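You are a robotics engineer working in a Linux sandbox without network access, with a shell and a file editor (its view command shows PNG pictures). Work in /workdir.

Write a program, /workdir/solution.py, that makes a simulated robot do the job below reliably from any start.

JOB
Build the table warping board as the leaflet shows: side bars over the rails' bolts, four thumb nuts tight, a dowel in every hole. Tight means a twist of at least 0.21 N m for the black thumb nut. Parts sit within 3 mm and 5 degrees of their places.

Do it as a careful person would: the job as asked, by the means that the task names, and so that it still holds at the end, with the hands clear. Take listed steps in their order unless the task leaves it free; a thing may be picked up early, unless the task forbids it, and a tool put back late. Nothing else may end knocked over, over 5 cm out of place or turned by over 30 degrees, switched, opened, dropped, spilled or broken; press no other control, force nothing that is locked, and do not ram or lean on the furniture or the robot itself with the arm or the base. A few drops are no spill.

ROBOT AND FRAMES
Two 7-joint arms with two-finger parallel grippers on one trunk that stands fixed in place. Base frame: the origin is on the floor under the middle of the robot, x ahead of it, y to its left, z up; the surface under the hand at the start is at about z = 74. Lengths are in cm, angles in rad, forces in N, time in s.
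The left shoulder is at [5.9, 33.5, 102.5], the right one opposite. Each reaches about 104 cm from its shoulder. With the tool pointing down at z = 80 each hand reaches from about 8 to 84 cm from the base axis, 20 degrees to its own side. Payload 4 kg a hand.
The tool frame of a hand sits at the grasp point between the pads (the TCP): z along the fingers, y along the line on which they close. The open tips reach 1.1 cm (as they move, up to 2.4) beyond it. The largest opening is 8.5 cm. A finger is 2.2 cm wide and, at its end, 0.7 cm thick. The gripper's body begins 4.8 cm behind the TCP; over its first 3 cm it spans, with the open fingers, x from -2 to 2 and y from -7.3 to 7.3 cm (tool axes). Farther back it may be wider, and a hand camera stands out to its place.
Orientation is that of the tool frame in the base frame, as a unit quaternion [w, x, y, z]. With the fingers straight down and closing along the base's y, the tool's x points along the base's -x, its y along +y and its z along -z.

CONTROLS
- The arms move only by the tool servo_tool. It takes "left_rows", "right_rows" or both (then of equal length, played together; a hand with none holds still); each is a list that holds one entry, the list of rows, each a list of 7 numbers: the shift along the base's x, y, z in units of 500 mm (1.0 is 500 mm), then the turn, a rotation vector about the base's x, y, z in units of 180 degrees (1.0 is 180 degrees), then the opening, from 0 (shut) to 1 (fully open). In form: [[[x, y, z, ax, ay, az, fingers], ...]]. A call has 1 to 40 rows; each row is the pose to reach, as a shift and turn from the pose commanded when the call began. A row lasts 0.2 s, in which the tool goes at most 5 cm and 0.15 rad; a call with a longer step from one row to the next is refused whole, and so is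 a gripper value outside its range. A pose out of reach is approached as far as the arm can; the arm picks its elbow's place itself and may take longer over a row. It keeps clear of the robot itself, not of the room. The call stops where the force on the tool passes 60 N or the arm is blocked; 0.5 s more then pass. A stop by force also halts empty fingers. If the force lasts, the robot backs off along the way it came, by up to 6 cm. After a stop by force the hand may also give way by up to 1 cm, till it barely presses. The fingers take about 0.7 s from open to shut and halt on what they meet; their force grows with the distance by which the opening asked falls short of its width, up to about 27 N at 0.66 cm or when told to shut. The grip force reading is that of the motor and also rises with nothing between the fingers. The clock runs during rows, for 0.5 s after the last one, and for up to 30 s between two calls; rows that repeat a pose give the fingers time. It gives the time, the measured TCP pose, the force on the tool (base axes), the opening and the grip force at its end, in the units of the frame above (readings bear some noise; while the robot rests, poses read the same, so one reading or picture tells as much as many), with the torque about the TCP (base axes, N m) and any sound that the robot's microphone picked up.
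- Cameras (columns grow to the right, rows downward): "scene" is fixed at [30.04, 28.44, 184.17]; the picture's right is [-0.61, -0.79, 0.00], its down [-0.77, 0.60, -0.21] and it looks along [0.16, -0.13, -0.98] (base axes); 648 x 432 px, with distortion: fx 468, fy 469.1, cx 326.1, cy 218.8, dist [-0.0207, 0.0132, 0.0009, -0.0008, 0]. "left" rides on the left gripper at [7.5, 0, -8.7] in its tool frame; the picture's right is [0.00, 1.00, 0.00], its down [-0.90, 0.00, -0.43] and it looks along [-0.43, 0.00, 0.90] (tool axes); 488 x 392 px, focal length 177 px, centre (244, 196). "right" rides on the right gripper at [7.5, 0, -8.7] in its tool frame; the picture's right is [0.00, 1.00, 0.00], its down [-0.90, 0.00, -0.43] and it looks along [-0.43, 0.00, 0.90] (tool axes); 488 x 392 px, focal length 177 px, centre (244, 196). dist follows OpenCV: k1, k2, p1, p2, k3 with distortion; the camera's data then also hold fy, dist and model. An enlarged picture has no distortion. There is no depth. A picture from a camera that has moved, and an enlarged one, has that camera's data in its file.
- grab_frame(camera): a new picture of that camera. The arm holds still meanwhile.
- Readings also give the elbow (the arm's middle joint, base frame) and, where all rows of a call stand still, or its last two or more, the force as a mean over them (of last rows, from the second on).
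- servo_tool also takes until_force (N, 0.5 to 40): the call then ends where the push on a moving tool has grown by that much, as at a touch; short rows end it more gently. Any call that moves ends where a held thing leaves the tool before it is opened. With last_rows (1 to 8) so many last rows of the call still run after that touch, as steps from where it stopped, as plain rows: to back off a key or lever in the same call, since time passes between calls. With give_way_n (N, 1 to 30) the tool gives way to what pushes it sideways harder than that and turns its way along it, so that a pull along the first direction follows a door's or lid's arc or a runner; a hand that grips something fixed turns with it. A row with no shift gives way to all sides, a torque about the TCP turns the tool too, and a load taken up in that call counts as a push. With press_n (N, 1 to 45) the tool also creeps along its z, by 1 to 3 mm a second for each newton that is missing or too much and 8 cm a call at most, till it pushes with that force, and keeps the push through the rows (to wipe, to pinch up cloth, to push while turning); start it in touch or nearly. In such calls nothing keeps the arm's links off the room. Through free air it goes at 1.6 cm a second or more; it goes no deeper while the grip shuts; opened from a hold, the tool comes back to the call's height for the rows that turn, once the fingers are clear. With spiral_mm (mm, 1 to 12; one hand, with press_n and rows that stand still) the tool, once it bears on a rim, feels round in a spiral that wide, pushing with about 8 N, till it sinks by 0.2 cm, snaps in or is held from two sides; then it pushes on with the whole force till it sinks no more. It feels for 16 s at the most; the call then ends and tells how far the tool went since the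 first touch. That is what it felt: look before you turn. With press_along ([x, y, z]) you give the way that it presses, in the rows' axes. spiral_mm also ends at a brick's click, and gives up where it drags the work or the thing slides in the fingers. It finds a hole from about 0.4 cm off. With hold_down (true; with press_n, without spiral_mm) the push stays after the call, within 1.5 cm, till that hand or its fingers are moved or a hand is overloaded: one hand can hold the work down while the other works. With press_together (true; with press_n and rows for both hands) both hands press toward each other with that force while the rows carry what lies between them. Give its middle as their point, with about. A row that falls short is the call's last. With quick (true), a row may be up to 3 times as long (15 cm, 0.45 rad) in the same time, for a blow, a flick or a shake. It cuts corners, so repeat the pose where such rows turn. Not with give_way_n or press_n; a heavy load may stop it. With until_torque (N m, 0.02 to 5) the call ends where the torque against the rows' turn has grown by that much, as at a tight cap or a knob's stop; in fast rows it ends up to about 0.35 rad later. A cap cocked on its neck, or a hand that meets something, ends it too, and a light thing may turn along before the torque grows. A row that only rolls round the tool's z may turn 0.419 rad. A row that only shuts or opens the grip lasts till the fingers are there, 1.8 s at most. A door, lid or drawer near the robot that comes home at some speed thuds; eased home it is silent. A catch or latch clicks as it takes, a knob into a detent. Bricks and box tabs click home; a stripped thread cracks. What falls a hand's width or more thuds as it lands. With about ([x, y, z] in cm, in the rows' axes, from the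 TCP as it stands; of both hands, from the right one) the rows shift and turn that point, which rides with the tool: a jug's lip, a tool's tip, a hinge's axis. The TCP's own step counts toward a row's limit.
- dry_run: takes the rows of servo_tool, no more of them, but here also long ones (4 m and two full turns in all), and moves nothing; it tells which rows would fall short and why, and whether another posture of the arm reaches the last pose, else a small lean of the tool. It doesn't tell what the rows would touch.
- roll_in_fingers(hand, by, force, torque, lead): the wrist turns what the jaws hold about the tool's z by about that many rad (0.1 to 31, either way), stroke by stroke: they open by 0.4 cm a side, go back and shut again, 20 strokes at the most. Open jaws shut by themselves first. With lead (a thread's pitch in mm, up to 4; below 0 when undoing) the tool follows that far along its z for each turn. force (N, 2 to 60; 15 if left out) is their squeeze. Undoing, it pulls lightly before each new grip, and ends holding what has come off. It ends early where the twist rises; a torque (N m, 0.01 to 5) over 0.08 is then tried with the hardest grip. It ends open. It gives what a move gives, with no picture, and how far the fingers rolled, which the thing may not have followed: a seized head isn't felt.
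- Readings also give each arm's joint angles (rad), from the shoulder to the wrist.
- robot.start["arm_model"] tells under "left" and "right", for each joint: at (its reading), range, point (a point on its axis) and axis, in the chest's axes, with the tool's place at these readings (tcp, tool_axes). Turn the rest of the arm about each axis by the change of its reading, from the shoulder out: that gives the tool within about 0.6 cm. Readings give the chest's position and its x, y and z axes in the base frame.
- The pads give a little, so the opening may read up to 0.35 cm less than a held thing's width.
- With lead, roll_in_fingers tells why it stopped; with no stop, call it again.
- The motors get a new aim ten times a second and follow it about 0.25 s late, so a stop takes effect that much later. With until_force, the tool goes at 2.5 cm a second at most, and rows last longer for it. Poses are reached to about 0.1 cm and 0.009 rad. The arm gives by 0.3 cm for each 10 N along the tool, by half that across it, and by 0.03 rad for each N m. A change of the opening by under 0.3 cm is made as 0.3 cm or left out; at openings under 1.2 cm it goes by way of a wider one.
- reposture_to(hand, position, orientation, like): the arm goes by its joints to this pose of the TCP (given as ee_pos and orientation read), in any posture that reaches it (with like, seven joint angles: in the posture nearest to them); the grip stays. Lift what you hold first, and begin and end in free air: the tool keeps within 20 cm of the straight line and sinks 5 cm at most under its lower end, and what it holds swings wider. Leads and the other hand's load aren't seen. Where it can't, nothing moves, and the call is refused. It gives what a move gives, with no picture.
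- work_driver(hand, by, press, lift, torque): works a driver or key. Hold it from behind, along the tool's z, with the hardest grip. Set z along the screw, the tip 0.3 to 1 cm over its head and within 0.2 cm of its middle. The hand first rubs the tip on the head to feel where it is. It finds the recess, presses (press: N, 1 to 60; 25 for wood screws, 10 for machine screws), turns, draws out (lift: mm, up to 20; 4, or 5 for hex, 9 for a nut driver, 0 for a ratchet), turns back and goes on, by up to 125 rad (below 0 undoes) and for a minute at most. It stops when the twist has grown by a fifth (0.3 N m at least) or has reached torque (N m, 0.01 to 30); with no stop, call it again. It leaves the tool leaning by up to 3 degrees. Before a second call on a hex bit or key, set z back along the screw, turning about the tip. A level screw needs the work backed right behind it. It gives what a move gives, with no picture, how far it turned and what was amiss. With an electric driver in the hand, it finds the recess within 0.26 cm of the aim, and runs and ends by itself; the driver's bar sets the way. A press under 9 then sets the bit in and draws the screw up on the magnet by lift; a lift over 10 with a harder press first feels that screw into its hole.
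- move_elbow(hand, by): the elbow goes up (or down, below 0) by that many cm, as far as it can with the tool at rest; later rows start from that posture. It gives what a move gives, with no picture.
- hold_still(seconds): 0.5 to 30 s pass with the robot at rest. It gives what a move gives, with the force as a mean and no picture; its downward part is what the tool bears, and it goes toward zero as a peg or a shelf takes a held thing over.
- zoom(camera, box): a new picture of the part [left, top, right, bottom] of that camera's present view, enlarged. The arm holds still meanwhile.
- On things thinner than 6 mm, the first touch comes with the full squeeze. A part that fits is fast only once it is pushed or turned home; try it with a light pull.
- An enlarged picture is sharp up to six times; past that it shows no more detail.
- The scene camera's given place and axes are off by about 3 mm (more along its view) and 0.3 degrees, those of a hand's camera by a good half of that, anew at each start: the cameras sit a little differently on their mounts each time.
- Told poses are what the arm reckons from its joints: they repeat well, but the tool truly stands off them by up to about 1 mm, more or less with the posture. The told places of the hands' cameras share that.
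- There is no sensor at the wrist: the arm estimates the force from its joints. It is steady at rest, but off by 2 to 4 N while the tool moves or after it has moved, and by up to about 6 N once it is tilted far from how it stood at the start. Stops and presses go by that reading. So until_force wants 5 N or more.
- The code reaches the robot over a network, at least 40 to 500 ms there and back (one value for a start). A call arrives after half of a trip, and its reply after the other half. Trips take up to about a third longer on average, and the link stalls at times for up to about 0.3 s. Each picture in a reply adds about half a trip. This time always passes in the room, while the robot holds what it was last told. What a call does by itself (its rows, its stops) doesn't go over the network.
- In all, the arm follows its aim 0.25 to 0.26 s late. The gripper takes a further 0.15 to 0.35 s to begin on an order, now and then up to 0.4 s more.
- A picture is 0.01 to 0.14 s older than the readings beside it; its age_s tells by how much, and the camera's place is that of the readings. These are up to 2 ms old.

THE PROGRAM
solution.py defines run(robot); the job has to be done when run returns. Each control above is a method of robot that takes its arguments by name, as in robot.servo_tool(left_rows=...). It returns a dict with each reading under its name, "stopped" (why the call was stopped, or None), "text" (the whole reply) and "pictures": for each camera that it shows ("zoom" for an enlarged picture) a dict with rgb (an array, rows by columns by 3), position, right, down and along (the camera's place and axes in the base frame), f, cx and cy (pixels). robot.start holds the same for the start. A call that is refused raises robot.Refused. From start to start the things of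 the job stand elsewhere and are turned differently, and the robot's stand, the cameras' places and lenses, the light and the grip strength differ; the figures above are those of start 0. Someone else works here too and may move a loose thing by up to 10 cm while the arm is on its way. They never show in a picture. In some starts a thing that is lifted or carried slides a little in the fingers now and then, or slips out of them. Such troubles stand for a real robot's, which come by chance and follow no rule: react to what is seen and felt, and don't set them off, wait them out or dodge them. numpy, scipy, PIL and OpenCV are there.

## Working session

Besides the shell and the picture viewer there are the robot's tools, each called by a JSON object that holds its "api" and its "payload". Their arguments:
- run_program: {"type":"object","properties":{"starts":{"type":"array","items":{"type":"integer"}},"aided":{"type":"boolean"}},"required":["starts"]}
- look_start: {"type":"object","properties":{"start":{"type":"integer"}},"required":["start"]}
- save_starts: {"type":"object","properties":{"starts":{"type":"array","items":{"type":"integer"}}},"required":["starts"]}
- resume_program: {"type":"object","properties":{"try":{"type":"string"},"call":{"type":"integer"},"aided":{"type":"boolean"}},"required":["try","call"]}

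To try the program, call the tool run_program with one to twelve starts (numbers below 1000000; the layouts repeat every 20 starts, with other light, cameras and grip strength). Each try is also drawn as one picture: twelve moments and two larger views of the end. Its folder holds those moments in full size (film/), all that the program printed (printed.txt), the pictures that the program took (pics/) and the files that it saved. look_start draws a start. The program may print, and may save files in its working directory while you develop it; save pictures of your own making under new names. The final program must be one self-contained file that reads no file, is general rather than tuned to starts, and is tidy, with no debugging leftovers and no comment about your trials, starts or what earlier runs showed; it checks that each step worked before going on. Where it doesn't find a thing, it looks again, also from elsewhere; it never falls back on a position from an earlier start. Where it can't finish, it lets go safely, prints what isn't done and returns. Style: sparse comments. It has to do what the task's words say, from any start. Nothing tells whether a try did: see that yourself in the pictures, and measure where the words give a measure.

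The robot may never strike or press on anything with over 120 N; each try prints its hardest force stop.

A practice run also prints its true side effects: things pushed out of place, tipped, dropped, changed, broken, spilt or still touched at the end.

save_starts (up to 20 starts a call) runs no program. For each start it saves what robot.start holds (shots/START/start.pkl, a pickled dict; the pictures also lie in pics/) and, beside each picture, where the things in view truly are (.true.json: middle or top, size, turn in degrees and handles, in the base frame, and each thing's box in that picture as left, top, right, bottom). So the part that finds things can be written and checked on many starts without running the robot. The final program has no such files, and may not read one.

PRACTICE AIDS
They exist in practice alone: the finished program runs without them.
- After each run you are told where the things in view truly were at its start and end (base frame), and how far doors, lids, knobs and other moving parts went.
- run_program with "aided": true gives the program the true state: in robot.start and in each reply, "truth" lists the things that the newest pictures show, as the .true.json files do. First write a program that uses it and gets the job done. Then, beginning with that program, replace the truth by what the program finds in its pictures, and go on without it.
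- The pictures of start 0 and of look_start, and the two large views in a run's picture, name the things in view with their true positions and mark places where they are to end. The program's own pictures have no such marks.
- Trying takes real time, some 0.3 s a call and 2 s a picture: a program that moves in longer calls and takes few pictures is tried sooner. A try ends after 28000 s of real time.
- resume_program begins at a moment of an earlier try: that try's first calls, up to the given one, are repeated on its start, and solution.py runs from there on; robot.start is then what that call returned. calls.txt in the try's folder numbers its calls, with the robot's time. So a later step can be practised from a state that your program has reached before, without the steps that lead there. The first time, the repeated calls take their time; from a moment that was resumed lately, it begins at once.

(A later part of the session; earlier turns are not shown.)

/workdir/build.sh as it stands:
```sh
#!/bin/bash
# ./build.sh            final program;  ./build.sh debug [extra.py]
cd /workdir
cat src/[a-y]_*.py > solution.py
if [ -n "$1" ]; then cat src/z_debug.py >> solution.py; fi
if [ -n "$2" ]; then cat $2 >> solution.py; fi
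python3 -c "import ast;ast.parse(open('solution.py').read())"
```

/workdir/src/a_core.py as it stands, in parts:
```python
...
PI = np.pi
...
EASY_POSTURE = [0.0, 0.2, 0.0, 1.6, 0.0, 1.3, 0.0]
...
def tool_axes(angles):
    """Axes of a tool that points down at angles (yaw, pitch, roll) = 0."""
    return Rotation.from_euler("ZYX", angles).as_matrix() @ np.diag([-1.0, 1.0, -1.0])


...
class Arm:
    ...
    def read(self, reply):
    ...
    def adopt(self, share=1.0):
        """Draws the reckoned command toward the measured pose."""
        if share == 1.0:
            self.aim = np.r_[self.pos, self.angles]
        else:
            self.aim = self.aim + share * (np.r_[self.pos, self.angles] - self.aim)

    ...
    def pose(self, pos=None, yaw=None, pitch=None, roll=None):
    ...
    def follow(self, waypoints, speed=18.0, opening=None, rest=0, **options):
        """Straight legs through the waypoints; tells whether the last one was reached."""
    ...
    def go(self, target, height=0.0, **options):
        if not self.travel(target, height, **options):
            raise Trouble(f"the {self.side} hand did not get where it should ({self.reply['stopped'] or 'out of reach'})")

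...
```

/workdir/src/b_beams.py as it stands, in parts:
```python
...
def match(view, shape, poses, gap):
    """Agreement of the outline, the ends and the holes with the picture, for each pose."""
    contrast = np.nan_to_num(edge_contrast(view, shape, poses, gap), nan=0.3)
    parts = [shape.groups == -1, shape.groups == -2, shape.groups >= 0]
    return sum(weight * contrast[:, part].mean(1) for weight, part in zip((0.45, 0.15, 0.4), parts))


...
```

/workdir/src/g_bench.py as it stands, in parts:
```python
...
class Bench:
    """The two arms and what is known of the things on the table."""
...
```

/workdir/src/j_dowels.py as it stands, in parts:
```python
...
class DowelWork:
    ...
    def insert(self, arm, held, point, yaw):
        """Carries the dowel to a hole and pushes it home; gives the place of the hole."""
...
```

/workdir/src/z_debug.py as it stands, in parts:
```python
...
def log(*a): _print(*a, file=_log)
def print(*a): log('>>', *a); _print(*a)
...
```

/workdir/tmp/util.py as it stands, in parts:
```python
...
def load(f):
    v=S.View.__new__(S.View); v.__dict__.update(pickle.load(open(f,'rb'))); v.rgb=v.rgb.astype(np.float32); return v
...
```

View /workdir/runs/029_start16/film.png

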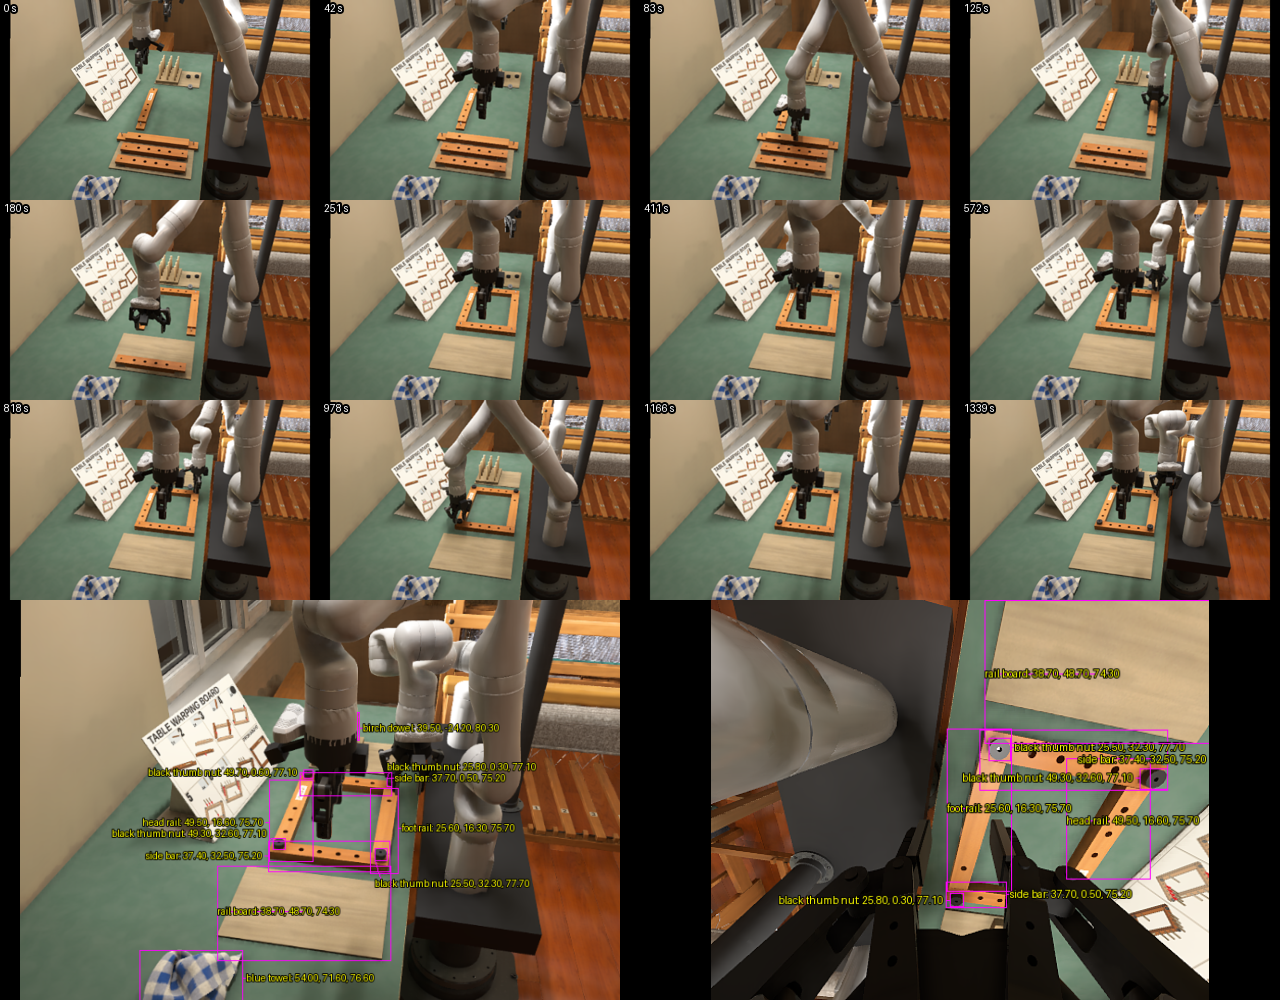

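```bash
cd /workdir && n=$(grep -n "^STATE" runs/029_start16/log.txt | sed -n 5p | cut -d: -f1); sed -n "$n,\$p" runs/029_start16/log.txt | sed -E 's/F \[[^]]*\] M \[[^]]*\] //' | cut -c1-250 | head -90; python3 - <<'EOF'
import pickle,glob
d=pickle.load(open(glob.glob('/workdir/shots/*/start.pkl')[0],'rb'))
for s in ('left','right'): print(s,d['arm_model'][s])
EOF
```

```text
STATE 313
  [1152] l [ 33.96  16.35 103.48] [180.5   0.   -0.3] w 8.53 j [ 0.4  0.1 -0.1  1.8  0.   1.2 -0.6] 
  view 86
frame True [49.52, 16.56, 74.1] -89.59 ('foot', [0.11, -23.86], -0.03) ('right', [15.99, -11.92], 0.3) ('left', [-15.93, -11.93], 0.45)
  [1157] l [ 32.1   59.85 107.99] [180.   -0.1   0.2] w 8.53 j [-0.3  0.2  0.6  1.6 -0.1  1.4  0.9] 
  [1159] r [ 38.32 -28.87  91.  ] [188.1  -0.2   0.1] w 8.53 j [ 0.3  0.2  0.2  2.1 -0.1  0.8  0.1] 
  view 87
nut 1 [ 43.78 -28.07  75.6 ] 0.98
  [1161] r [ 28.76 -29.24  91.09] [188.    0.1   0. ] w 8.53 j [ 0.4  0.   0.2  2.4 -0.   0.8 -0. ] 
  view 88
nut 2 [ 43.77 -28.09  75.61] 0.063 0.88
  view 89
  [1166] r [ 34.02 -16.18 107.99] [180.2   0.2  -0.1] w 8.53 j [ 0.5  0.  -0.   1.7  0.   1.4 -0.5] 
  view 90
  view 91
nut? [50.08  1.49 75.8 ] 2.2841966
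  view 92
  view 93
nut? [24.95  1.24 75.8 ] 2.2381806
  [1170] r [ 43.93 -19.98 107.98] [180.2   0.2   0. ] w 8.53 j [ 0.4  0.2  0.1  1.5 -0.   1.4 -0.3] 
  view 94
  view 95
  view 96
  view 97
  [1172] r [ 57.97 -20.   108.  ] [180.1  -0.3  -0. ] w 8.53 j [ 0.3  0.6  0.1  1.  -0.1  1.6 -0.2] 
  view 98
  view 99
  view 100
  view 101
  [1177] r [ 44.04 -41.93 108.  ] [180.1  -0.2  -0. ] w 8.53 j [-0.1  0.2  0.2  1.5 -0.   1.4  0.3] 
  view 102
  view 103
  view 104
  view 105
  [1180] r [ 33.98 -45.02 107.93] [180.1   0.    0. ] w 8.53 j [-0.1 -0.   0.3  1.8  0.   1.4  0.4] 
  [1184] l [ 32.05  15.05 108.  ] [180.    0.    0.1] w 8.53 j [ 0.3  0.  -0.3  1.7  0.   1.4 -0.6] 
  view 106
  view 107
nut? [50.05 33.7  75.8 ] 2.2632341
  view 108
  view 109
  [1188] l [ 43.98  14.98 108.07] [180.    0.    0.1] w 8.53 j [ 0.3  0.3 -0.1  1.4  0.   1.4 -0.5] 
  view 110
  view 111
  view 112
  view 113
  [1191] l [ 57.98  15.06 107.93] [180.   -0.2   0.1] w 8.53 j [ 0.3  0.6 -0.1  0.9  0.1  1.6 -0.4] 
  view 114
  view 115
  view 116
nut? [48.92 -0.15 75.8 ] 2.2972474
nut? [46.52  3.05 75.8 ] 0.80072546
  view 117
  [1195] l [42.13  6.38 91.28] [143.4  -0.3  -0. ] w 8.53 j [ 0.4  0.5 -0.3  1.7  0.2  1.  -0.1] 
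  view 118
nut 1 [46.21  2.92 76.13] 0.15
  [1199] l [ 44.02  45.12 108.06] [179.9   0.1   0.1] w 8.53 j [-0.2  0.2  0.1  1.5 -0.   1.4  0.3] 
  view 119
  view 120
  view 121
  view 122
  [1202] l [ 57.98  44.91 107.95] [179.9  -0.1  -0.1] w 8.53 j [-0.2  0.5  0.1  1.  -0.   1.6  0.3] 
  view 123
  view 124
  view 125
nut? [48.51 31.87 75.8 ] 2.4400148
  view 126
  [1206] l [ 33.96  49.95 107.97] [179.9   0.3  -0.1] w 8.53 j [-0.4  0.   0.2  1.7 -0.   1.4  0.6] 
  view 127
  view 128
  view 129
nut? [28.42 29.54 75.8 ] 0.82644796
  view 130
  [1210] l [22.93 30.48 91.33] [169.9  -0.2  -0.4] w 8.53 j [-0.1 -0.1 -0.2  2.5 -0.   0.8  0.1] 
  view 131
nut 1 [27.79 29.95 76.34] 0.11
  [1212] l [20.5  38.77 91.3 ] [170.    0.1  -0. ] w 8.53 j [-0.3 -0.2  0.1  2.5  0.   0.8  0.5] 
  view 132
nut 2 [27.42 29.81 75.81] 1.469 0.26
  [1218] l [ 44.04  67.9  108.11] [180.2  -0.    0.1] w 8.53 j [-0.6  0.5  0.3  1.1 -0.2  1.6  0.9] 
  view 133
nut? [51.05 72.62 75.8 ] 1.1440418
nut? [56.85 73.62 75.8 ] 0.83541083
  view 134
nut? [55.02 76.8  75.8 ] 1.0174413
  view 135
  view 136
  [1222] l [46.89 69.01 91.36] [221.   0.   0.] w 8.53 j [-0.5  0.7  0.5  1.4 -0.3  1.2  0.2] 
  view 137
nut 1 [50.37 71.55 75.27] 0.49
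left {'at': [0.03124, 0.54542, -0.55973, 1.37898, 0.29025, 1.29887, 2.53806], 'range': [[-3.05433, 3.05433], [-2.19911, 2.19911], [-3.05433, 3.05433], [0.03491, 2.53073], [-3.05433, 3.05433], [-2.04204, 2.04204], [-3.05433, 3.05433]], 'point': [[6.0, 33.0, -12.84], [6.02, 33.54, 0.0], [16.95, 33.83, 17.99], [27.55, 32.96, 36.15], [43.78, 21.05, 30.72], [52.17, 15.25, 27.87], [52.17, 15.24, 11.13]], 'axis': [[0.0, 0.0, -1.0], [0.0312, 0.9995, 0.0], [0.5186, -0.0162, 0.8549], [0.4801, 0.8329, -0.2754], [0.7934, -0.5462, -0.2687], [0.5671, 0.8236, 0.0003], [0.0001, 0.0003, -1.0]], 'slides': [False, False, False, False, False, False, False], 'tcp': [52.17, 15.24, -3.08], 'tool_axes': [[-1.0, -0.0006, -0.0001], [-0.0006, 1.0, 0.0003], [0.0001, 0.0003, -1.0]]}
right {'at': [-0.42656, 0.58853, -1.12172, 1.48248, 0.53198, 1.40115, 2.42409], 'range': [[-3.05433, 3.05433], [-2.19911, 2.19911], [-3.05433, 3.05433], [0.03491, 2.53073], [-3.05433, 3.05433], [-2.04204, 2.04204], [-3.05433, 3.05433]], 'point': [[6.0, -33.0, -12.84], [5.78, -33.49, 0.0], [16.15, -38.9, 17.5], [26.46, -43.28, 35.32], [41.63, -29.33, 32.16], [49.49, -22.46, 30.39], [49.51, -22.42, 13.65]], 'axis': [[0.0, 0.0, 1.0], [0.4137, 0.9104, 0.0], [-0.5054, 0.2297, -0.8318], [-0.5025, 0.7052, 0.5001], [-0.7433, -0.6478, 0.1667], [-0.6571, 0.7538, -0.0001], [-0.0018, -0.0014, 1.0]], 'slides': [False, False, False, False, False, False, False], 'tcp': [49.54, -22.4, -0.56], 'tool_axes': [[-1.0, 0.0007, -0.0018], [0.0007, 1.0, 0.0014], [0.0018, 0.0014, -1.0]]}
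```

```bash
cd /workdir && n=$(grep -n "view 137" runs/029_start16/log.txt | cut -d: -f1); sed -n "$n,\$p" runs/029_start16/log.txt | sed -E 's/F \[[^]]*\] M \[[^]]*\] //' | cut -c1-420 | head -64; grep -E "^site|^located head" runs/029_start16/log.txt; grep -E "^site" runs/02[4-9]_start*/log.txt | cut -c1-80
```

```text
  view 137
nut 1 [50.37 71.55 75.27] 0.49
  [1224] l [37.21 66.73 91.32] [221.    0.1   0. ] w 8.53 j [-0.5  0.5  0.5  1.7 -0.3  1.   0.4] 
  view 138
nut 2 [50.38 71.49 75.86] 0.582 0.2
  [1228] l [52.6  70.19 91.23] [218.2  -0.3  -0.2] w 8.53 j [-0.5  0.8  0.4  1.1 -0.3  1.3  0.2] 
  view 139
nut 1 [55.54 72.35 74.67] 0.4
  [1230] l [44.35 73.11 91.27] [218.3   0.1   0.1] w 8.53 j [-0.6  0.7  0.4  1.3 -0.3  1.2  0.4] 
  view 140
nut 2 [55.96 72.31 75.82] 1.238 0.27
  [1234] l [50.94 73.13 91.3 ] [221.6  -0.1  -0.1] w 8.53 j [-0.5  0.8  0.4  1.1 -0.3  1.3  0.2] 
  view 141
nut 1 [54.14 76.5  75.62] 0.37
  [1235] l [43.27 76.94 91.27] [221.5   0.1   0. ] w 8.53 j [-0.7  0.8  0.4  1.2 -0.3  1.2  0.4] 
  view 142
nut 2 [54.38 76.03 75.63] 0.997 0.19
plan right 4.2 [ 43.77 -29.5   76.82] [270.    44.69   0.  ] 0.78 234.01042928635073 [37.56 10.48 74.1 ]
  [1241] l [ 31.97  59.95 108.02] [180.    0.3  -0.1] w 8.53 j [-0.5  0.1  0.3  1.6 -0.   1.4  0.9] 
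  [1246] r [ 43.75 -29.51  79.78] [269.7  44.9  -0.3] w 4.15 j [-0.3  0.8  0.2  2.  -1.   1.1  2.8] 
  view 143
nut 3 [ 0.01 -0.03  0.06] 0.9777777777777777
  [1247] r [ 43.8  -29.48  78.44] [269.7  44.8  -0.2] w 4.15 j [-0.3  0.9  0.2  2.  -1.   1.1  2.9] 
  [1249] r [ 43.8  -29.53  76.89] [269.9  44.8  -0.1] w 4.15 j [-0.3  0.9  0.2  2.  -1.   1.   2.9] 
  [1251] r [ 43.8  -29.52  76.89] [269.7  44.7  -0.3] w 2.8 j [-0.3  0.9  0.2  2.  -1.   1.   2.9] 
carry 21 [89.4, 89.4, 89.4, 89.4, 89.4, 89.4, 89.4, 89.4, 89.4, 89.4, 89.4, 89.4, 87.3, 86.7, 86.0, 84.8, 82.1, 80.1, 80.1, 78.8, 78.8]
  [1254] r [ 43.83 -29.5   89.44] [269.8  44.7  -0.1] w 2.8 j [-0.3  0.6  0.2  1.9 -0.8  1.2  2.6] 
  [1260] r [36.71  9.37 78.83] [234.2  44.5  -0.1] w 2.8 j [ 1.3  0.8  0.5  2.3 -2.8  0.8  2.6] 
  [1262] r [36.8   9.44 76.81] [234.   44.9  -0.3] w 2.8 j [ 1.4  0.9  0.6  2.3 -2.7  0.9  2.5] stopped in row 8 (right hand): the force on the tool changed by as much as was asked; the commanded pose now lies on the row's line, as far along as the tool got stopped in row 8 (right hand): the force on the tool changed by as much as was asked; the commanded pose now lies on the row's line, as far along as the tool got
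  [1264] r [36.72  9.32 76.81] [234.3  45.    0.1] w 2.8 j [ 1.4  1.   0.6  2.3 -2.7  0.9  2.5] stopped in row 2 (right hand): the force on the tool changed by as much as was asked; the commanded pose now lies on the row's line, as far along as the tool got stopped in row 2 (right hand): the force on the tool changed by as much as was asked; the commanded pose now lies on the row's line, as far along as the tool got
  [1265] r [36.73  9.33 76.8 ] [234.3  45.    0.1] w 4.0 j [ 1.4  1.   0.6  2.3 -2.7  0.9  2.5] 
  [1266] r [36.78  9.37 79.82] [234.2  44.9  -0. ] w 4.0 j [ 1.4  0.9  0.7  2.4 -2.7  0.8  2.5] 
  [1270] r [34.38  6.08 91.05] [233.7  -0.1  -0.1] w 8.53 j [ 0.4  0.7 -0.9  1.6 -2.6 -1.1  2.7] 
  view 144
nut 1 [37.62 10.58 75.72] 1.0
  [1272] r [25.77  4.46 90.96] [233.7  -0.2   0.3] w 8.53 j [ 0.5  0.6 -0.9  1.8 -2.6 -1.   2.5] 
  view 145
nut 2 [37.61 10.55 75.65] 0.034 0.92
  view 146
plan right 4.2 [37.61 10.55 76.91] [240.   0.   0.] 0 253.18997604324184 None
  [1276] r [37.56 10.55 79.87] [239.9  -0.5  -0. ] w 4.2 j [ 0.5  1.  -0.8  1.5 -2.4 -1.1  2.7] 
  view 147
nut 3 [ 0.05  0.03 -0.03] 0.94
  [1277] r [37.66 10.64 78.44] [239.9  -0.5  -0. ] w 4.2 j [ 0.5  1.  -0.8  1.5 -2.4 -1.   2.7] 
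  [1279] r [37.71 10.64 76.83] [239.9  -0.5  -0. ] w 4.2 j [ 0.5  1.  -0.8  1.5 -2.3 -1.   2.7] 
  [1281] r [37.73 10.64 76.87] [239.9  -0.5  -0. ] w 2.8 j [ 0.5  1.  -0.8  1.5 -2.3 -1.   2.7] 
carry 13 [78.9, 78.9, 78.9, 78.9, 78.9, 79.2, 79.8, 80.2, 80.2, 80.2, 81.2, 81.6, 81.6]
  [1282] r [37.66 10.57 78.89] [239.9  -0.5  -0. ] w 2.8 j [ 0.5  1.  -0.8  1.5 -2.4 -1.   2.7] 
  [1286] r [24.95 30.43 81.5 ] [253.2  -0.1   0.3] w 2.8 j [ 1.   1.2 -0.8  0.8 -2.3 -1.4  2.8] 
  [1286] r [24.99 30.36 81.42] [253.2   0.    0.3] w 2.8 j [ 1.   1.2 -0.8  0.8 -2.3 -1.4  2.8] 
  view 148
in hand [ 0.    0.01 -0.04] 0.017 0.94 [-0.53 -1.97  3.63]
bolt [0.04 0.12 0.  ] 0.85
  [1288] r [25.54 32.44 80.49] [253.1  -0.8  -0.1] w 2.8 j [ 1.1  1.3 -0.8  0.7 -2.3 -1.4  2.9] 
settled 0 0.035
  [1290] r [25.54 32.46 79.87] [253.1  -0.8  -0.1] w 2.8 j [ 1.1  1.3 -0.8  0.7 -2.3 -1.4  2.9] stopped in row 6 (right hand): the force on the tool changed by as much as was asked; the commanded pose now lies on the row's line, as far along as the tool got stopped in row 6 (right hand): the force on the tool changed by as much as was asked; the commanded pose now lies on the row's line, as far along as the tool got
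  [1292] r [25.54 32.46 79.86] [253.2  -0.7  -0.1] w 2.8 j [ 1.1  1.3 -0.8  0.7 -2.3 -1.4  2.9] stopped in row 3 (right hand): the force on the tool changed by as much as was asked; the commanded pose now lies on the row's line, as far along as the tool got stopped in row 3 (right hand): the force on the tool changed by as much as was asked; the commanded pose now lies on the row's line, as far along as the tool got
nut down -0.33210080658732855
  view 149
in hand [ 0.01  0.01 -0.01] 0.003 1.0 [-0.03 -0.02  2.05]
  [1294] r [25.54 32.46 79.86] [253.2  -0.7  -0.1] w 4.0 j [ 1.1  1.3 -0.8  0.7 -2.3 -1.4  2.9] 
  [1295] r [25.58 32.43 82.82] [253.2  -0.7  -0.2] w 4.0 j [ 1.1  1.2 -0.9  0.6 -2.3 -1.5  2.9] 
  [1297] r [23.82 26.98 93.69] [253.2  -0.2   0. ] w 8.47 j [ 1.   1.  -0.9  0.9 -2.4 -1.5  2.8] 
  view 150
located head [49.291, 16.709, 74.118] -88.37 0.0
site [49.29 16.71 74.12] -88.37252767525219
located head [49.253, 16.743, 74.085] -88.34 0.001
runs/024_start0/log.txt:site [59.29 15.49 73.92] -90.16464930148229 0.6
runs/024_start19/log.txt:site [54.5 21.  74. ] -89.99999999999999 1.548533547975
runs/024_start5/log.txt:site [53.5 21.  74. ] -93.43774677078494 1.5
runs/024_start7/log.txt:site [51.5 11.  74. ] -89.99999999999999 1.5
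runs/026_start0/log.txt:site [59.37 15.61 74.02] -90.20285622191778
runs/026_start13/log.txt:site [50.5 14.5 74. ] -89.99999999999999
runs/026_start19/log.txt:site [54.5 21.  74. ] -89.99999999999999
runs/026_start7/log.txt:site [52.  10.5 74. ] -89.99999999999999
runs/027_start1/log.txt:site [49.5  9.5 74. ] -89.99999999999999
runs/027_start10/log.txt:site [50.33 15.64 74.08] -86.31813547565524
runs/027_start2/log.txt:site [55.  19.5 74. ] -89.99999999999999
runs/027_start3/log.txt:site [57.5 15.5 74. ] -89.99999999999999
runs/027_start4/log.txt:site [57.5 14.5 74. ] -89.99999999999999
runs/027_start6/log.txt:site [55.   9.5 74. ] -89.99999999999999
runs/027_start8/log.txt:site [54. 25. 74.] -89.99999999999999
runs/027_start9/log.txt:site [60.5 14.5 74. ] -89.99999999999999
runs/028_start11/log.txt:site [55.  19.5 74. ] -89.99999999999999
runs/028_start12/log.txt:site [55.5 11.5 74. ] -89.99999999999999
runs/028_start15/log.txt:site [54. 23. 74.] -89.99999999999999
runs/028_start16/log.txt:site [49.23 16.79 74.16] -88.32071693259054
runs/029_start11/log.txt:site [55.  19.5 74. ] -89.99999999999999
runs/029_start12/log.txt:site [55.5 11.5 74. ] -89.99999999999999
runs/029_start15/log.txt:site [54. 23. 74.] -89.99999999999999
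runs/029_start16/log.txt:site [49.29 16.71 74.12] -88.37252767525219
```

```bash
cd /workdir && cat > tmp/wm.py <<'EOF'
import re,glob,numpy as np,sys
sys.path.insert(0,'/workdir')
src=open('/workdir/src/a_core.py').read(); exec(src)
rows=[]
for f in glob.glob('/workdir/runs/02[6-9]_start*/log.txt'):
    for l in open(f):
        m=re.match(r'\s+\[\d+\] ([lr]) \[(.*?)\] \[(.*?)\].* j \[(.*?)\]',l)
        if m and not l.startswith('  [0]'): rows.append((m[1]=='l',*map(float,m[2].split()),*np.radians(list(map(float,m[3].split()))),*map(float,m[4].split())))
R=np.unique(np.array(rows).round(2),axis=0); print(R.shape)
def wrist(sh,pose):
    axes=tool_axes(pose[3:]); way=pose[:3]-31*axes[:,2]-sh
    span=np.linalg.norm(way); az=np.arctan2(way[1],way[0])
    dip=np.arccos(np.clip((span**2+31.4**2-42.1**2)/(2*31.4*span),-1,1))-np.arcsin(way[2]/span)
    fore=Rotation.from_euler('ZY',[az,dip]).as_matrix()   # x forearm, y left, z up
    loc=fore.T@axes
    j6=np.arccos(loc[0,2]); j5=np.arctan2(loc[1,2],-loc[2,2]); j7=np.arctan2(loc[0,1],loc[0,0])
    return j5,j6,j7
out=[]
for r in R:
    sh=np.array([6,33.5 if r[0] else -33.5,102.5])
    out.append(wrist(sh,r[1:7]))
out=np.array(out); J=R[:,7:]
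tilted=np.abs(R[:,5])>0.4
for side in (1,0):
  for t in (0,1):
    k=(R[:,0]==side)&(tilted==t)&(J[:,5]>0)
    print(side,t,k.sum(),[ (np.corrcoef(out[k,i],J[k,4+i])[0,1].round(2)) for i in range(3)])
k=np.flatnonzero(tilted)
for i in k[::12]: print(int(R[i,0]),R[i,1:4].round(0),np.degrees(R[i,4:6]).round(0),J[i],out[i].round(1))
print('j3 pct',np.percentile(J[:,2],[1,10,50,90,99]),'j5',np.percentile(J[:,4],[1,10,50,90,99]),'j6',np.percentile(J[:,5],[1,10,50,90,99]))
EOF
python3 tmp/wm.py; grep -rl dry_run tmp/*.py runs/*/calls.txt | head
```

```text
(9451, 14)
1 0 6043 [np.float64(0.1), np.float64(0.96), np.float64(-0.5)]
1 1 103 [np.float64(0.85), np.float64(0.94), np.float64(-0.44)]
0 0 3117 [np.float64(-0.23), np.float64(0.98), np.float64(0.91)]
0 1 65 [np.float64(-0.32), np.float64(0.77), np.float64(0.93)]
0 [29.  5. 79.] [239.  28.] [ 1.2  0.6  0.2  2.4  0.5 -0.3 -0.5] [-3.1  0.3 -3.1]
0 [30.  5. 80.] [239.  28.] [ 1.1  0.6  0.2  2.3  0.4 -0.3 -0.4] [3.1 0.2 3.1]
0 [30.  5. 80.] [238.  28.] [ 1.1  0.6  0.2  2.3  0.4 -0.3 -0.4] [3.1 0.2 3.1]
0 [37.  9. 79.] [234.  34.] [ 0.4  0.8 -0.7  2.2 -0.9 -0.6  1.1] [-3.1  0.3 -3.1]
0 [39. 21. 78.] [167.  45.] [ 1.1  1.2 -0.6  1.2  1.4  1.4 -2.3] [-0.9  1.1 -2.2]
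0 [ 44. -30.  89.] [270.  45.] [-0.3  0.6  0.2  1.9 -0.8  1.2  2.6] [0.8 1.1 2.5]
0 [48. 21. 77.] [182.  52.] [ 1.   1.1 -0.4  1.4  1.6  1.1 -2.3] [-1.4  0.9 -2.3]
0 [56. 21. 84.] [113. -52.] [ 0.2  1.4 -1.2  0.8  0.3  1.  -1.7] [ 1.   1.2 -1.2]
1 [23. -6. 91.] [172.  33.] [-1.3 -0.4 -2.7  2.1  0.6  0.6 -1.8] [0.9 0.8 2.1]
1 [24. -6. 91.] [169.  33.] [-1.3 -0.4 -2.6  2.1  0.6  0.6 -1.7] [0.9 0.8 2. ]
1 [30. -6. 80.] [90. 37.] [ 0.3  0.8 -0.6  2.3  0.4 -0.3  0.5] [-2.1  0.6 -2.9]
1 [36. -6. 77.] [90. 32.] [ 0.3  0.9 -0.6  2.1  0.3 -0.1  0.7] [-1.8  0.4 -2.6]
1 [42. 25. 78.] [91. 45.] [-0.9  1.  -0.7  2.1 -0.2  0.5  2.1] [-1.   0.9 -2.9]
1 [48. 37. 76.] [142.  45.] [-0.2  0.9  0.6  2.4 -1.9  1.2  3.1] [-1.9  0.8  3. ]
1 [50. 39. 79.] [108.  45.] [-0.7  0.9 -0.1  1.8 -0.9  1.   2.6] [-0.9  1.  -2.6]
1 [54. 31. 89.] [177. -28.] [ 0.3  1.   0.7  1.1 -0.5  1.8  0.4] [ 0.   1.7 -0. ]
1 [55. 31. 91.] [142. -34.] [ 0.4  1.   0.6  1.  -0.1  1.7  0.7] [ 0.3  1.8 -0.4]
1 [55. 31. 91.] [142. -34.] [ 0.4  1.   0.6  1.  -0.1  1.7  0.7] [ 0.3  1.8 -0.4]
1 [56. 22. 87.] [212. -46.] [-0.1  1.2 -0.4  0.7 -0.2  1.9 -0.7] [-0.4  1.9  0.6]
1 [65. 35. 90.] [261. -37.] [-0.   1.1  0.8  0.9 -1.2  1.8 -0.8] [-0.6  1.6  1. ]
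j3 pct [-2.  -0.7 -0.1  0.3  1. ] j5 [-1.1 -0.3  0.   0.5  1.1] j6 [-0.2  0.5  0.9  1.4  1.7]
```

```bash
cd /workdir && cat > tmp/t11.py <<'EOF'

def dry(arm, poses):
    start = tool_axes(arm.aim[3:]); rows = []; last = arm.aim
    for pose in poses:
        rows.append([*((pose[:3] - arm.aim[:3]) / 50), *(Rotation.from_matrix(tool_axes(pose[3:]) @ start.T).as_rotvec() / PI), 1.0])
    t = _tm.time()
    try:
        r = arm.robot.dry_run(**{arm.side + "_rows": [np.array(rows).tolist()]})
        log('DRY', round(_tm.time() - t, 2), {k: v for k, v in r.items() if k not in ('pictures', 'truth')})
    except Exception as e: log('DRY EXC', repr(e))
def P(*a): return np.r_[a[:3], np.radians(a[3:]), 0].astype(float)
def run(robot):
    b = Bench(robot); r = b.right
    r.go(P(34, -45, 108, 180, 0), 100)
    seq = [P(44, -29, 95, 270, 45), P(37, 9, 95, 234, 45), P(34, 6, 95, 234, 0), P(25, 30, 95, 253, 0), P(21, 28, 95, 290, 0), P(21, 28, 95, 320, 0)]
    dry(r, seq[:1]); dry(r, seq[:3]); dry(r, seq); dry(r, [P(95, -45, 108, 180, 0)]); dry(r, [P(34, -45, 108, 270, 0), P(34, -45, 108, 350, 0), P(34, -45, 108, 400, 0), P(34, -45, 108, 180, 0)])
    for p in seq: log(r.follow([p]))
    try:
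        r.read(robot.reposture_to(hand='right', position=[40, -10, 108], orientation=[0, 1, 0, 0], like=EASY_POSTURE)); r.adopt()
    except Exception as e: log('EXC', repr(e))
    r.go(P(34, -45, 108, 180, 0), 100)
    for p in seq[:2]: log(r.follow([p]))
    try:
        r.read(robot.reposture_to(hand='right', position=[38, 0, 104], orientation=[0, 1, 0, 0], like=EASY_POSTURE)); r.adopt()
    except Exception as e: log('EXC', repr(e))
    r.go(P(34, -45, 108, 180, 0), 100)
    l = b.left
    for p in (P(40, 33, 95, 180, 0), P(40, 33, 95, 180, 50), P(40, 33, 95, 180, 0), P(40, 33, 95, 190, 50), P(40, 33, 95, 180, 0), P(40, 33, 95, 200, 50), P(40, 33, 95, 160, 50), P(40, 33, 95, 180, -45), P(40, 33, 95, 180, 0)): log(l.follow([p]))
    try:
        l.read(robot.reposture_to(hand='left', position=[40, 33, 104], orientation=[0, 1, 0, 0], like=EASY_POSTURE)); l.adopt()
    except Exception as e: log('EXC', repr(e))
EOF
./build.sh d tmp/t11.py
```

```text
(no output)
```

{"api": "run_program", "payload": {"starts": [16], "aided": true}}

```text
start 16: the program ran to its end; ended at 92 s after 31 calls; force stops 0; side effects: none; picture: runs/030_start16/film.png
truly, at the start (base frame, cm): head rail middle [49.3, 16.8, 75.7], turned -88.0 degrees; foot rail middle [38.9, 41.7, 76.3], turned 1.0 degrees; side bar middle [38.7, 48.7, 75.8], turned -89.0 degrees; side bar middle [38.5, 55.7, 75.8], turned -89.0 degrees; birch dowel middle [39.5, -10.7, 80.3], turned -90.0 degrees; birch dowel middle [39.5, -15.2, 80.3], turned -90.0 degrees; birch dowel middle [39.5, -19.7, 80.3], turned -90.0 degrees; birch dowel middle [39.5, -24.2, 80.3], turned -90.0 degrees; birch dowel middle [44.0, -10.7, 80.3], turned -90.0 degrees; birch dowel middle [44.0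, -15.2, 80.3], turned -90.0 degrees; birch dowel middle [44.0, -19.7, 80.3], turned -90.0 degrees; birch dowel middle [44.0, -24.2, 80.3], turned -90.0 degrees; birch dowel middle [48.5, -10.7, 80.3], turned -90.0 degrees; birch dowel middle [48.5, -15.2, 80.3], turned -90.0 degrees; birch dowel middle [48.5, -19.7, 80.3], turned -90.0 degrees; birch dowel middle [48.5, -24.2, 80.3], turned -90.0 degrees
truly, at the end (base frame, cm): head rail middle [49.3, 16.8, 75.7], turned -88.0 degrees; foot rail middle [38.9, 41.7, 76.3], turned 1.0 degrees; side bar middle [38.7, 48.7, 75.8], turned -89.0 degrees; side bar middle [38.5, 55.7, 75.8], turned -89.0 degrees; birch dowel middle [39.5, -10.7, 80.3], turned -90.0 degrees; birch dowel middle [39.5, -15.2, 80.3], turned -90.0 degrees; birch dowel middle [39.5, -19.7, 80.3], turned -90.0 degrees; birch dowel middle [39.5, -24.2, 80.3], turned -90.0 degrees; birch dowel middle [44.0, -10.7, 80.3], turned -90.0 degrees; birch dowel middle [44.0, -15.2, 80.3], turned -90.0 degrees; birch dowel middle [44.0, -19.7, 80.3], turned -90.0 degrees; birch dowel middle [44.0, -24.2, 80.3], turned -90.0 degrees; birch dowel middle [48.5, -10.7, 80.3], turned -90.0 degrees; birch dowel middle [48.5, -15.2, 80.3], turned -90.0 degrees; birch dowel middle [48.5, -19.7, 80.3], turned -90.0 degrees; birch dowel middle [48.5, -24.2, 80.3], turned -90.0 degrees
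```

```bash
cd /workdir && sed -E 's/F \[[^]]*\] M \[[^]]*\] //' runs/030_start16/log.txt | cut -c1-900
```

```text
  [0] l [ 49.15  23.1  101.64] [-0.1  0.   0.1] w 8.53 j [-0.2  0.4 -0.7  1.5  0.3  1.3  2.7] 
  [0] r [ 47.19 -26.99 108.66] [360.   -0.1   0. ] w 8.53 j [-0.6  0.5 -1.3  1.4  0.5  1.6  2.5] 
  [5] l [ 33.49  56.83 107.42] [164.5   0.2  -0. ] w 8.53 j [-0.7  0.1  0.   1.6 -0.   1.4  1. ] 
  [6] l [ 31.99  59.98 108.04] [180.1  -0.1  -0. ] w 8.53 j [-0.7  0.2  0.1  1.6 -0.   1.4  0.8] 
  [11] r [ 35.14 -43.43 108.1 ] [195.6  -0.1  -0. ] w 8.53 j [-1.   0.  -0.7  1.7  0.   1.4  0.6] 
  [12] r [ 33.97 -45.02 108.01] [180.2   0.    0. ] w 8.53 j [-1.   0.  -0.6  1.7  0.   1.4  0.4] 
DRY 0.12 {'stopped': None, 'text': 'every row is in reach', 'every row is in reach': ''}
DRY 0.14 {'stopped': None, 'text': 'every row is in reach', 'every row is in reach': ''}
DRY 0.47 {'stopped': None, 'text': 'every row is in reach', 'every row is in reach': ''}
DRY 0.25 {'stopped': None, 'text': 'right hand would fall short: row 1 (row 1: joint 4, 6 at its end (1 is at the shoulder); short by 26.0 cm and 0.0 rad; no clear posture reaches the last pose from here)', 'right hand would fall short': 'row 1 (row 1: joint 4, 6 at its end (1 is at the shoulder); short by 26.0 cm and 0.0 rad; no clear posture reaches the last pose from here)'}
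DRY 0.17 {'stopped': None, 'text': 'every row is in reach', 'every row is in reach': ''}
  [17] r [ 44.01 -28.94  95.01] [270.   45.2   0.1] w 8.53 j [-0.9  0.6 -0.7  1.9 -0.4  1.1  2.1] 
True
  [21] r [36.96  9.02 95.02] [233.7  44.7  -0.2] w 8.53 j [ 0.1  0.7 -1.3  2.2 -1.2 -0.7  1.4] 
True
  [24] r [34.12  5.91 95.01] [233.9   0.2  -0.2] w 8.53 j [ 0.3  0.9 -1.3  1.5 -2.3 -1.4  2.4] 
True
  [26] r [25.06 29.95 94.99] [252.9   0.1   0.1] w 8.53 j [ 1.   1.1 -1.2  0.6 -2.1 -1.7  2.8] 
True
  [29] r [22.15 28.52 95.02] [279.    0.1   0.1] w 8.53 j [ 1.   1.3 -1.9  0.8 -1.5 -2.   3.1]  right hand out of reach, approached as far as the arm can: row 4 (row 4: joint 7 at its end (1 is at the shoulder); short by 0.4 cm and 0.052 rad)
False
  [30] r [22.14 28.52 94.99] [279.5   0.1   0.1] w 8.53 j [ 1.   1.3 -2.   0.8 -1.5 -2.   3.1]  right hand out of reach, approached as far as the arm can: row 1 (row 1: joint 7 at its end (1 is at the shoulder); short by 0.2 cm and 0.122 rad)
False
  [42] r [ 39.94  -9.95 108.01] [180.1   0.    0. ] w 8.53 j [ 0.6  0.2 -0.   1.5  0.   1.4 -0.6] 
  [46] r [ 34.12 -45.03 107.97] [180.1   0.    0. ] w 8.53 j [ 0.  -0.   0.4  1.8  0.   1.4  0.4] 
  [50] r [ 43.98 -29.09  95.02] [269.7  45.    0.1] w 8.53 j [-0.1  0.5  0.5  1.9 -0.9  1.4  2.6] 
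True
  [54] r [37.09  8.97 94.98] [234.2  45.    0.1] w 8.53 j [ 1.3  0.3  0.5  2.2 -2.4  0.2  2.4] 
True
  [64] r [ 38.05  -0.01 104.06] [180.   0.   0.] w 8.53 j [ 0.8  0.4 -0.   1.4  0.   1.4 -0.8] 
  [68] r [ 34.05 -44.9  107.96] [180.   0.   0.] w 8.53 j [ 0.1 -0.   0.5  1.8  0.   1.4  0.4] 
  [71] l [39.98 32.89 94.95] [179.9  -0.1  -0.2] w 8.53 j [-0.2  0.2 -0.2  2.   0.1  1.  -0.1] 
True
  [73] l [40.02 32.97 95.05] [179.7  34.8  -0.1] w 8.53 j [-0.3 -0.1 -0.2  2.5 -0.4  0.1  0.4]  left hand out of reach, approached as far as the arm can: row 6 (row 6: joint 4 at its end (1 is at the shoulder); short by 0.0 cm and 0.14 rad)
False
  [75] l [39.99 33.02 95.02] [180.2   0.5   0. ] w 8.53 j [-0.4  0.2 -0.4  2.   0.1  1.  -0.1] 
True
  [78] l [40.13 32.99 95.1 ] [187.4  36.5   0.2] w 8.53 j [-0.9 -0.1 -0.9  2.5 -0.   0.1 -0.1]  left hand out of reach, approached as far as the arm can: row 7 (row 7: joint 4 at its end (1 is at the shoulder); short by 0.2 cm and 0.122 rad)
False
  [80] l [40.01 32.96 95.03] [180.2   0.3  -0.5] w 8.53 j [-0.7  0.3 -0.9  2.   0.3  1.  -0.4] 
True
  [82] l [40.19 32.93 95.12] [195.5  38.6  -0.5] w 8.53 j [-1.2 -0.2 -1.3  2.5  0.7  0.1 -1.1]  left hand out of reach, approached as far as the arm can: row 8 (row 8: joint 4 at its end (1 is at the shoulder); short by 0.2 cm and 0.105 rad)
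False
  [84] l [40.21 32.94 95.15] [195.1  38.6  -0.5] w 8.53 j [-1.2 -0.2 -1.3  2.5  0.9  0.1 -1.3]  left hand out of reach, approached as far as the arm can: row 1 (row 1: joint 4 at its end (1 is at the shoulder); short by 0.1 cm and 0.105 rad)
False
  [87] l [40.   32.94 95.05] [180.1 -44.9   0.1] w 8.53 j [-0.3  0.8 -0.6  1.3  0.2  1.8 -0.3] 
True
  [89] l [40.01 32.99 95.03] [180.    0.2  -0.2] w 8.53 j [-0.6  0.3 -0.7  2.   0.2  1.  -0.2] 
True
  [92] l [ 40.02  33.02 104.04] [180.    0.1   0. ] w 8.53 j [-0.1  0.1 -0.1  1.8  0.   1.3 -0. ] 
```

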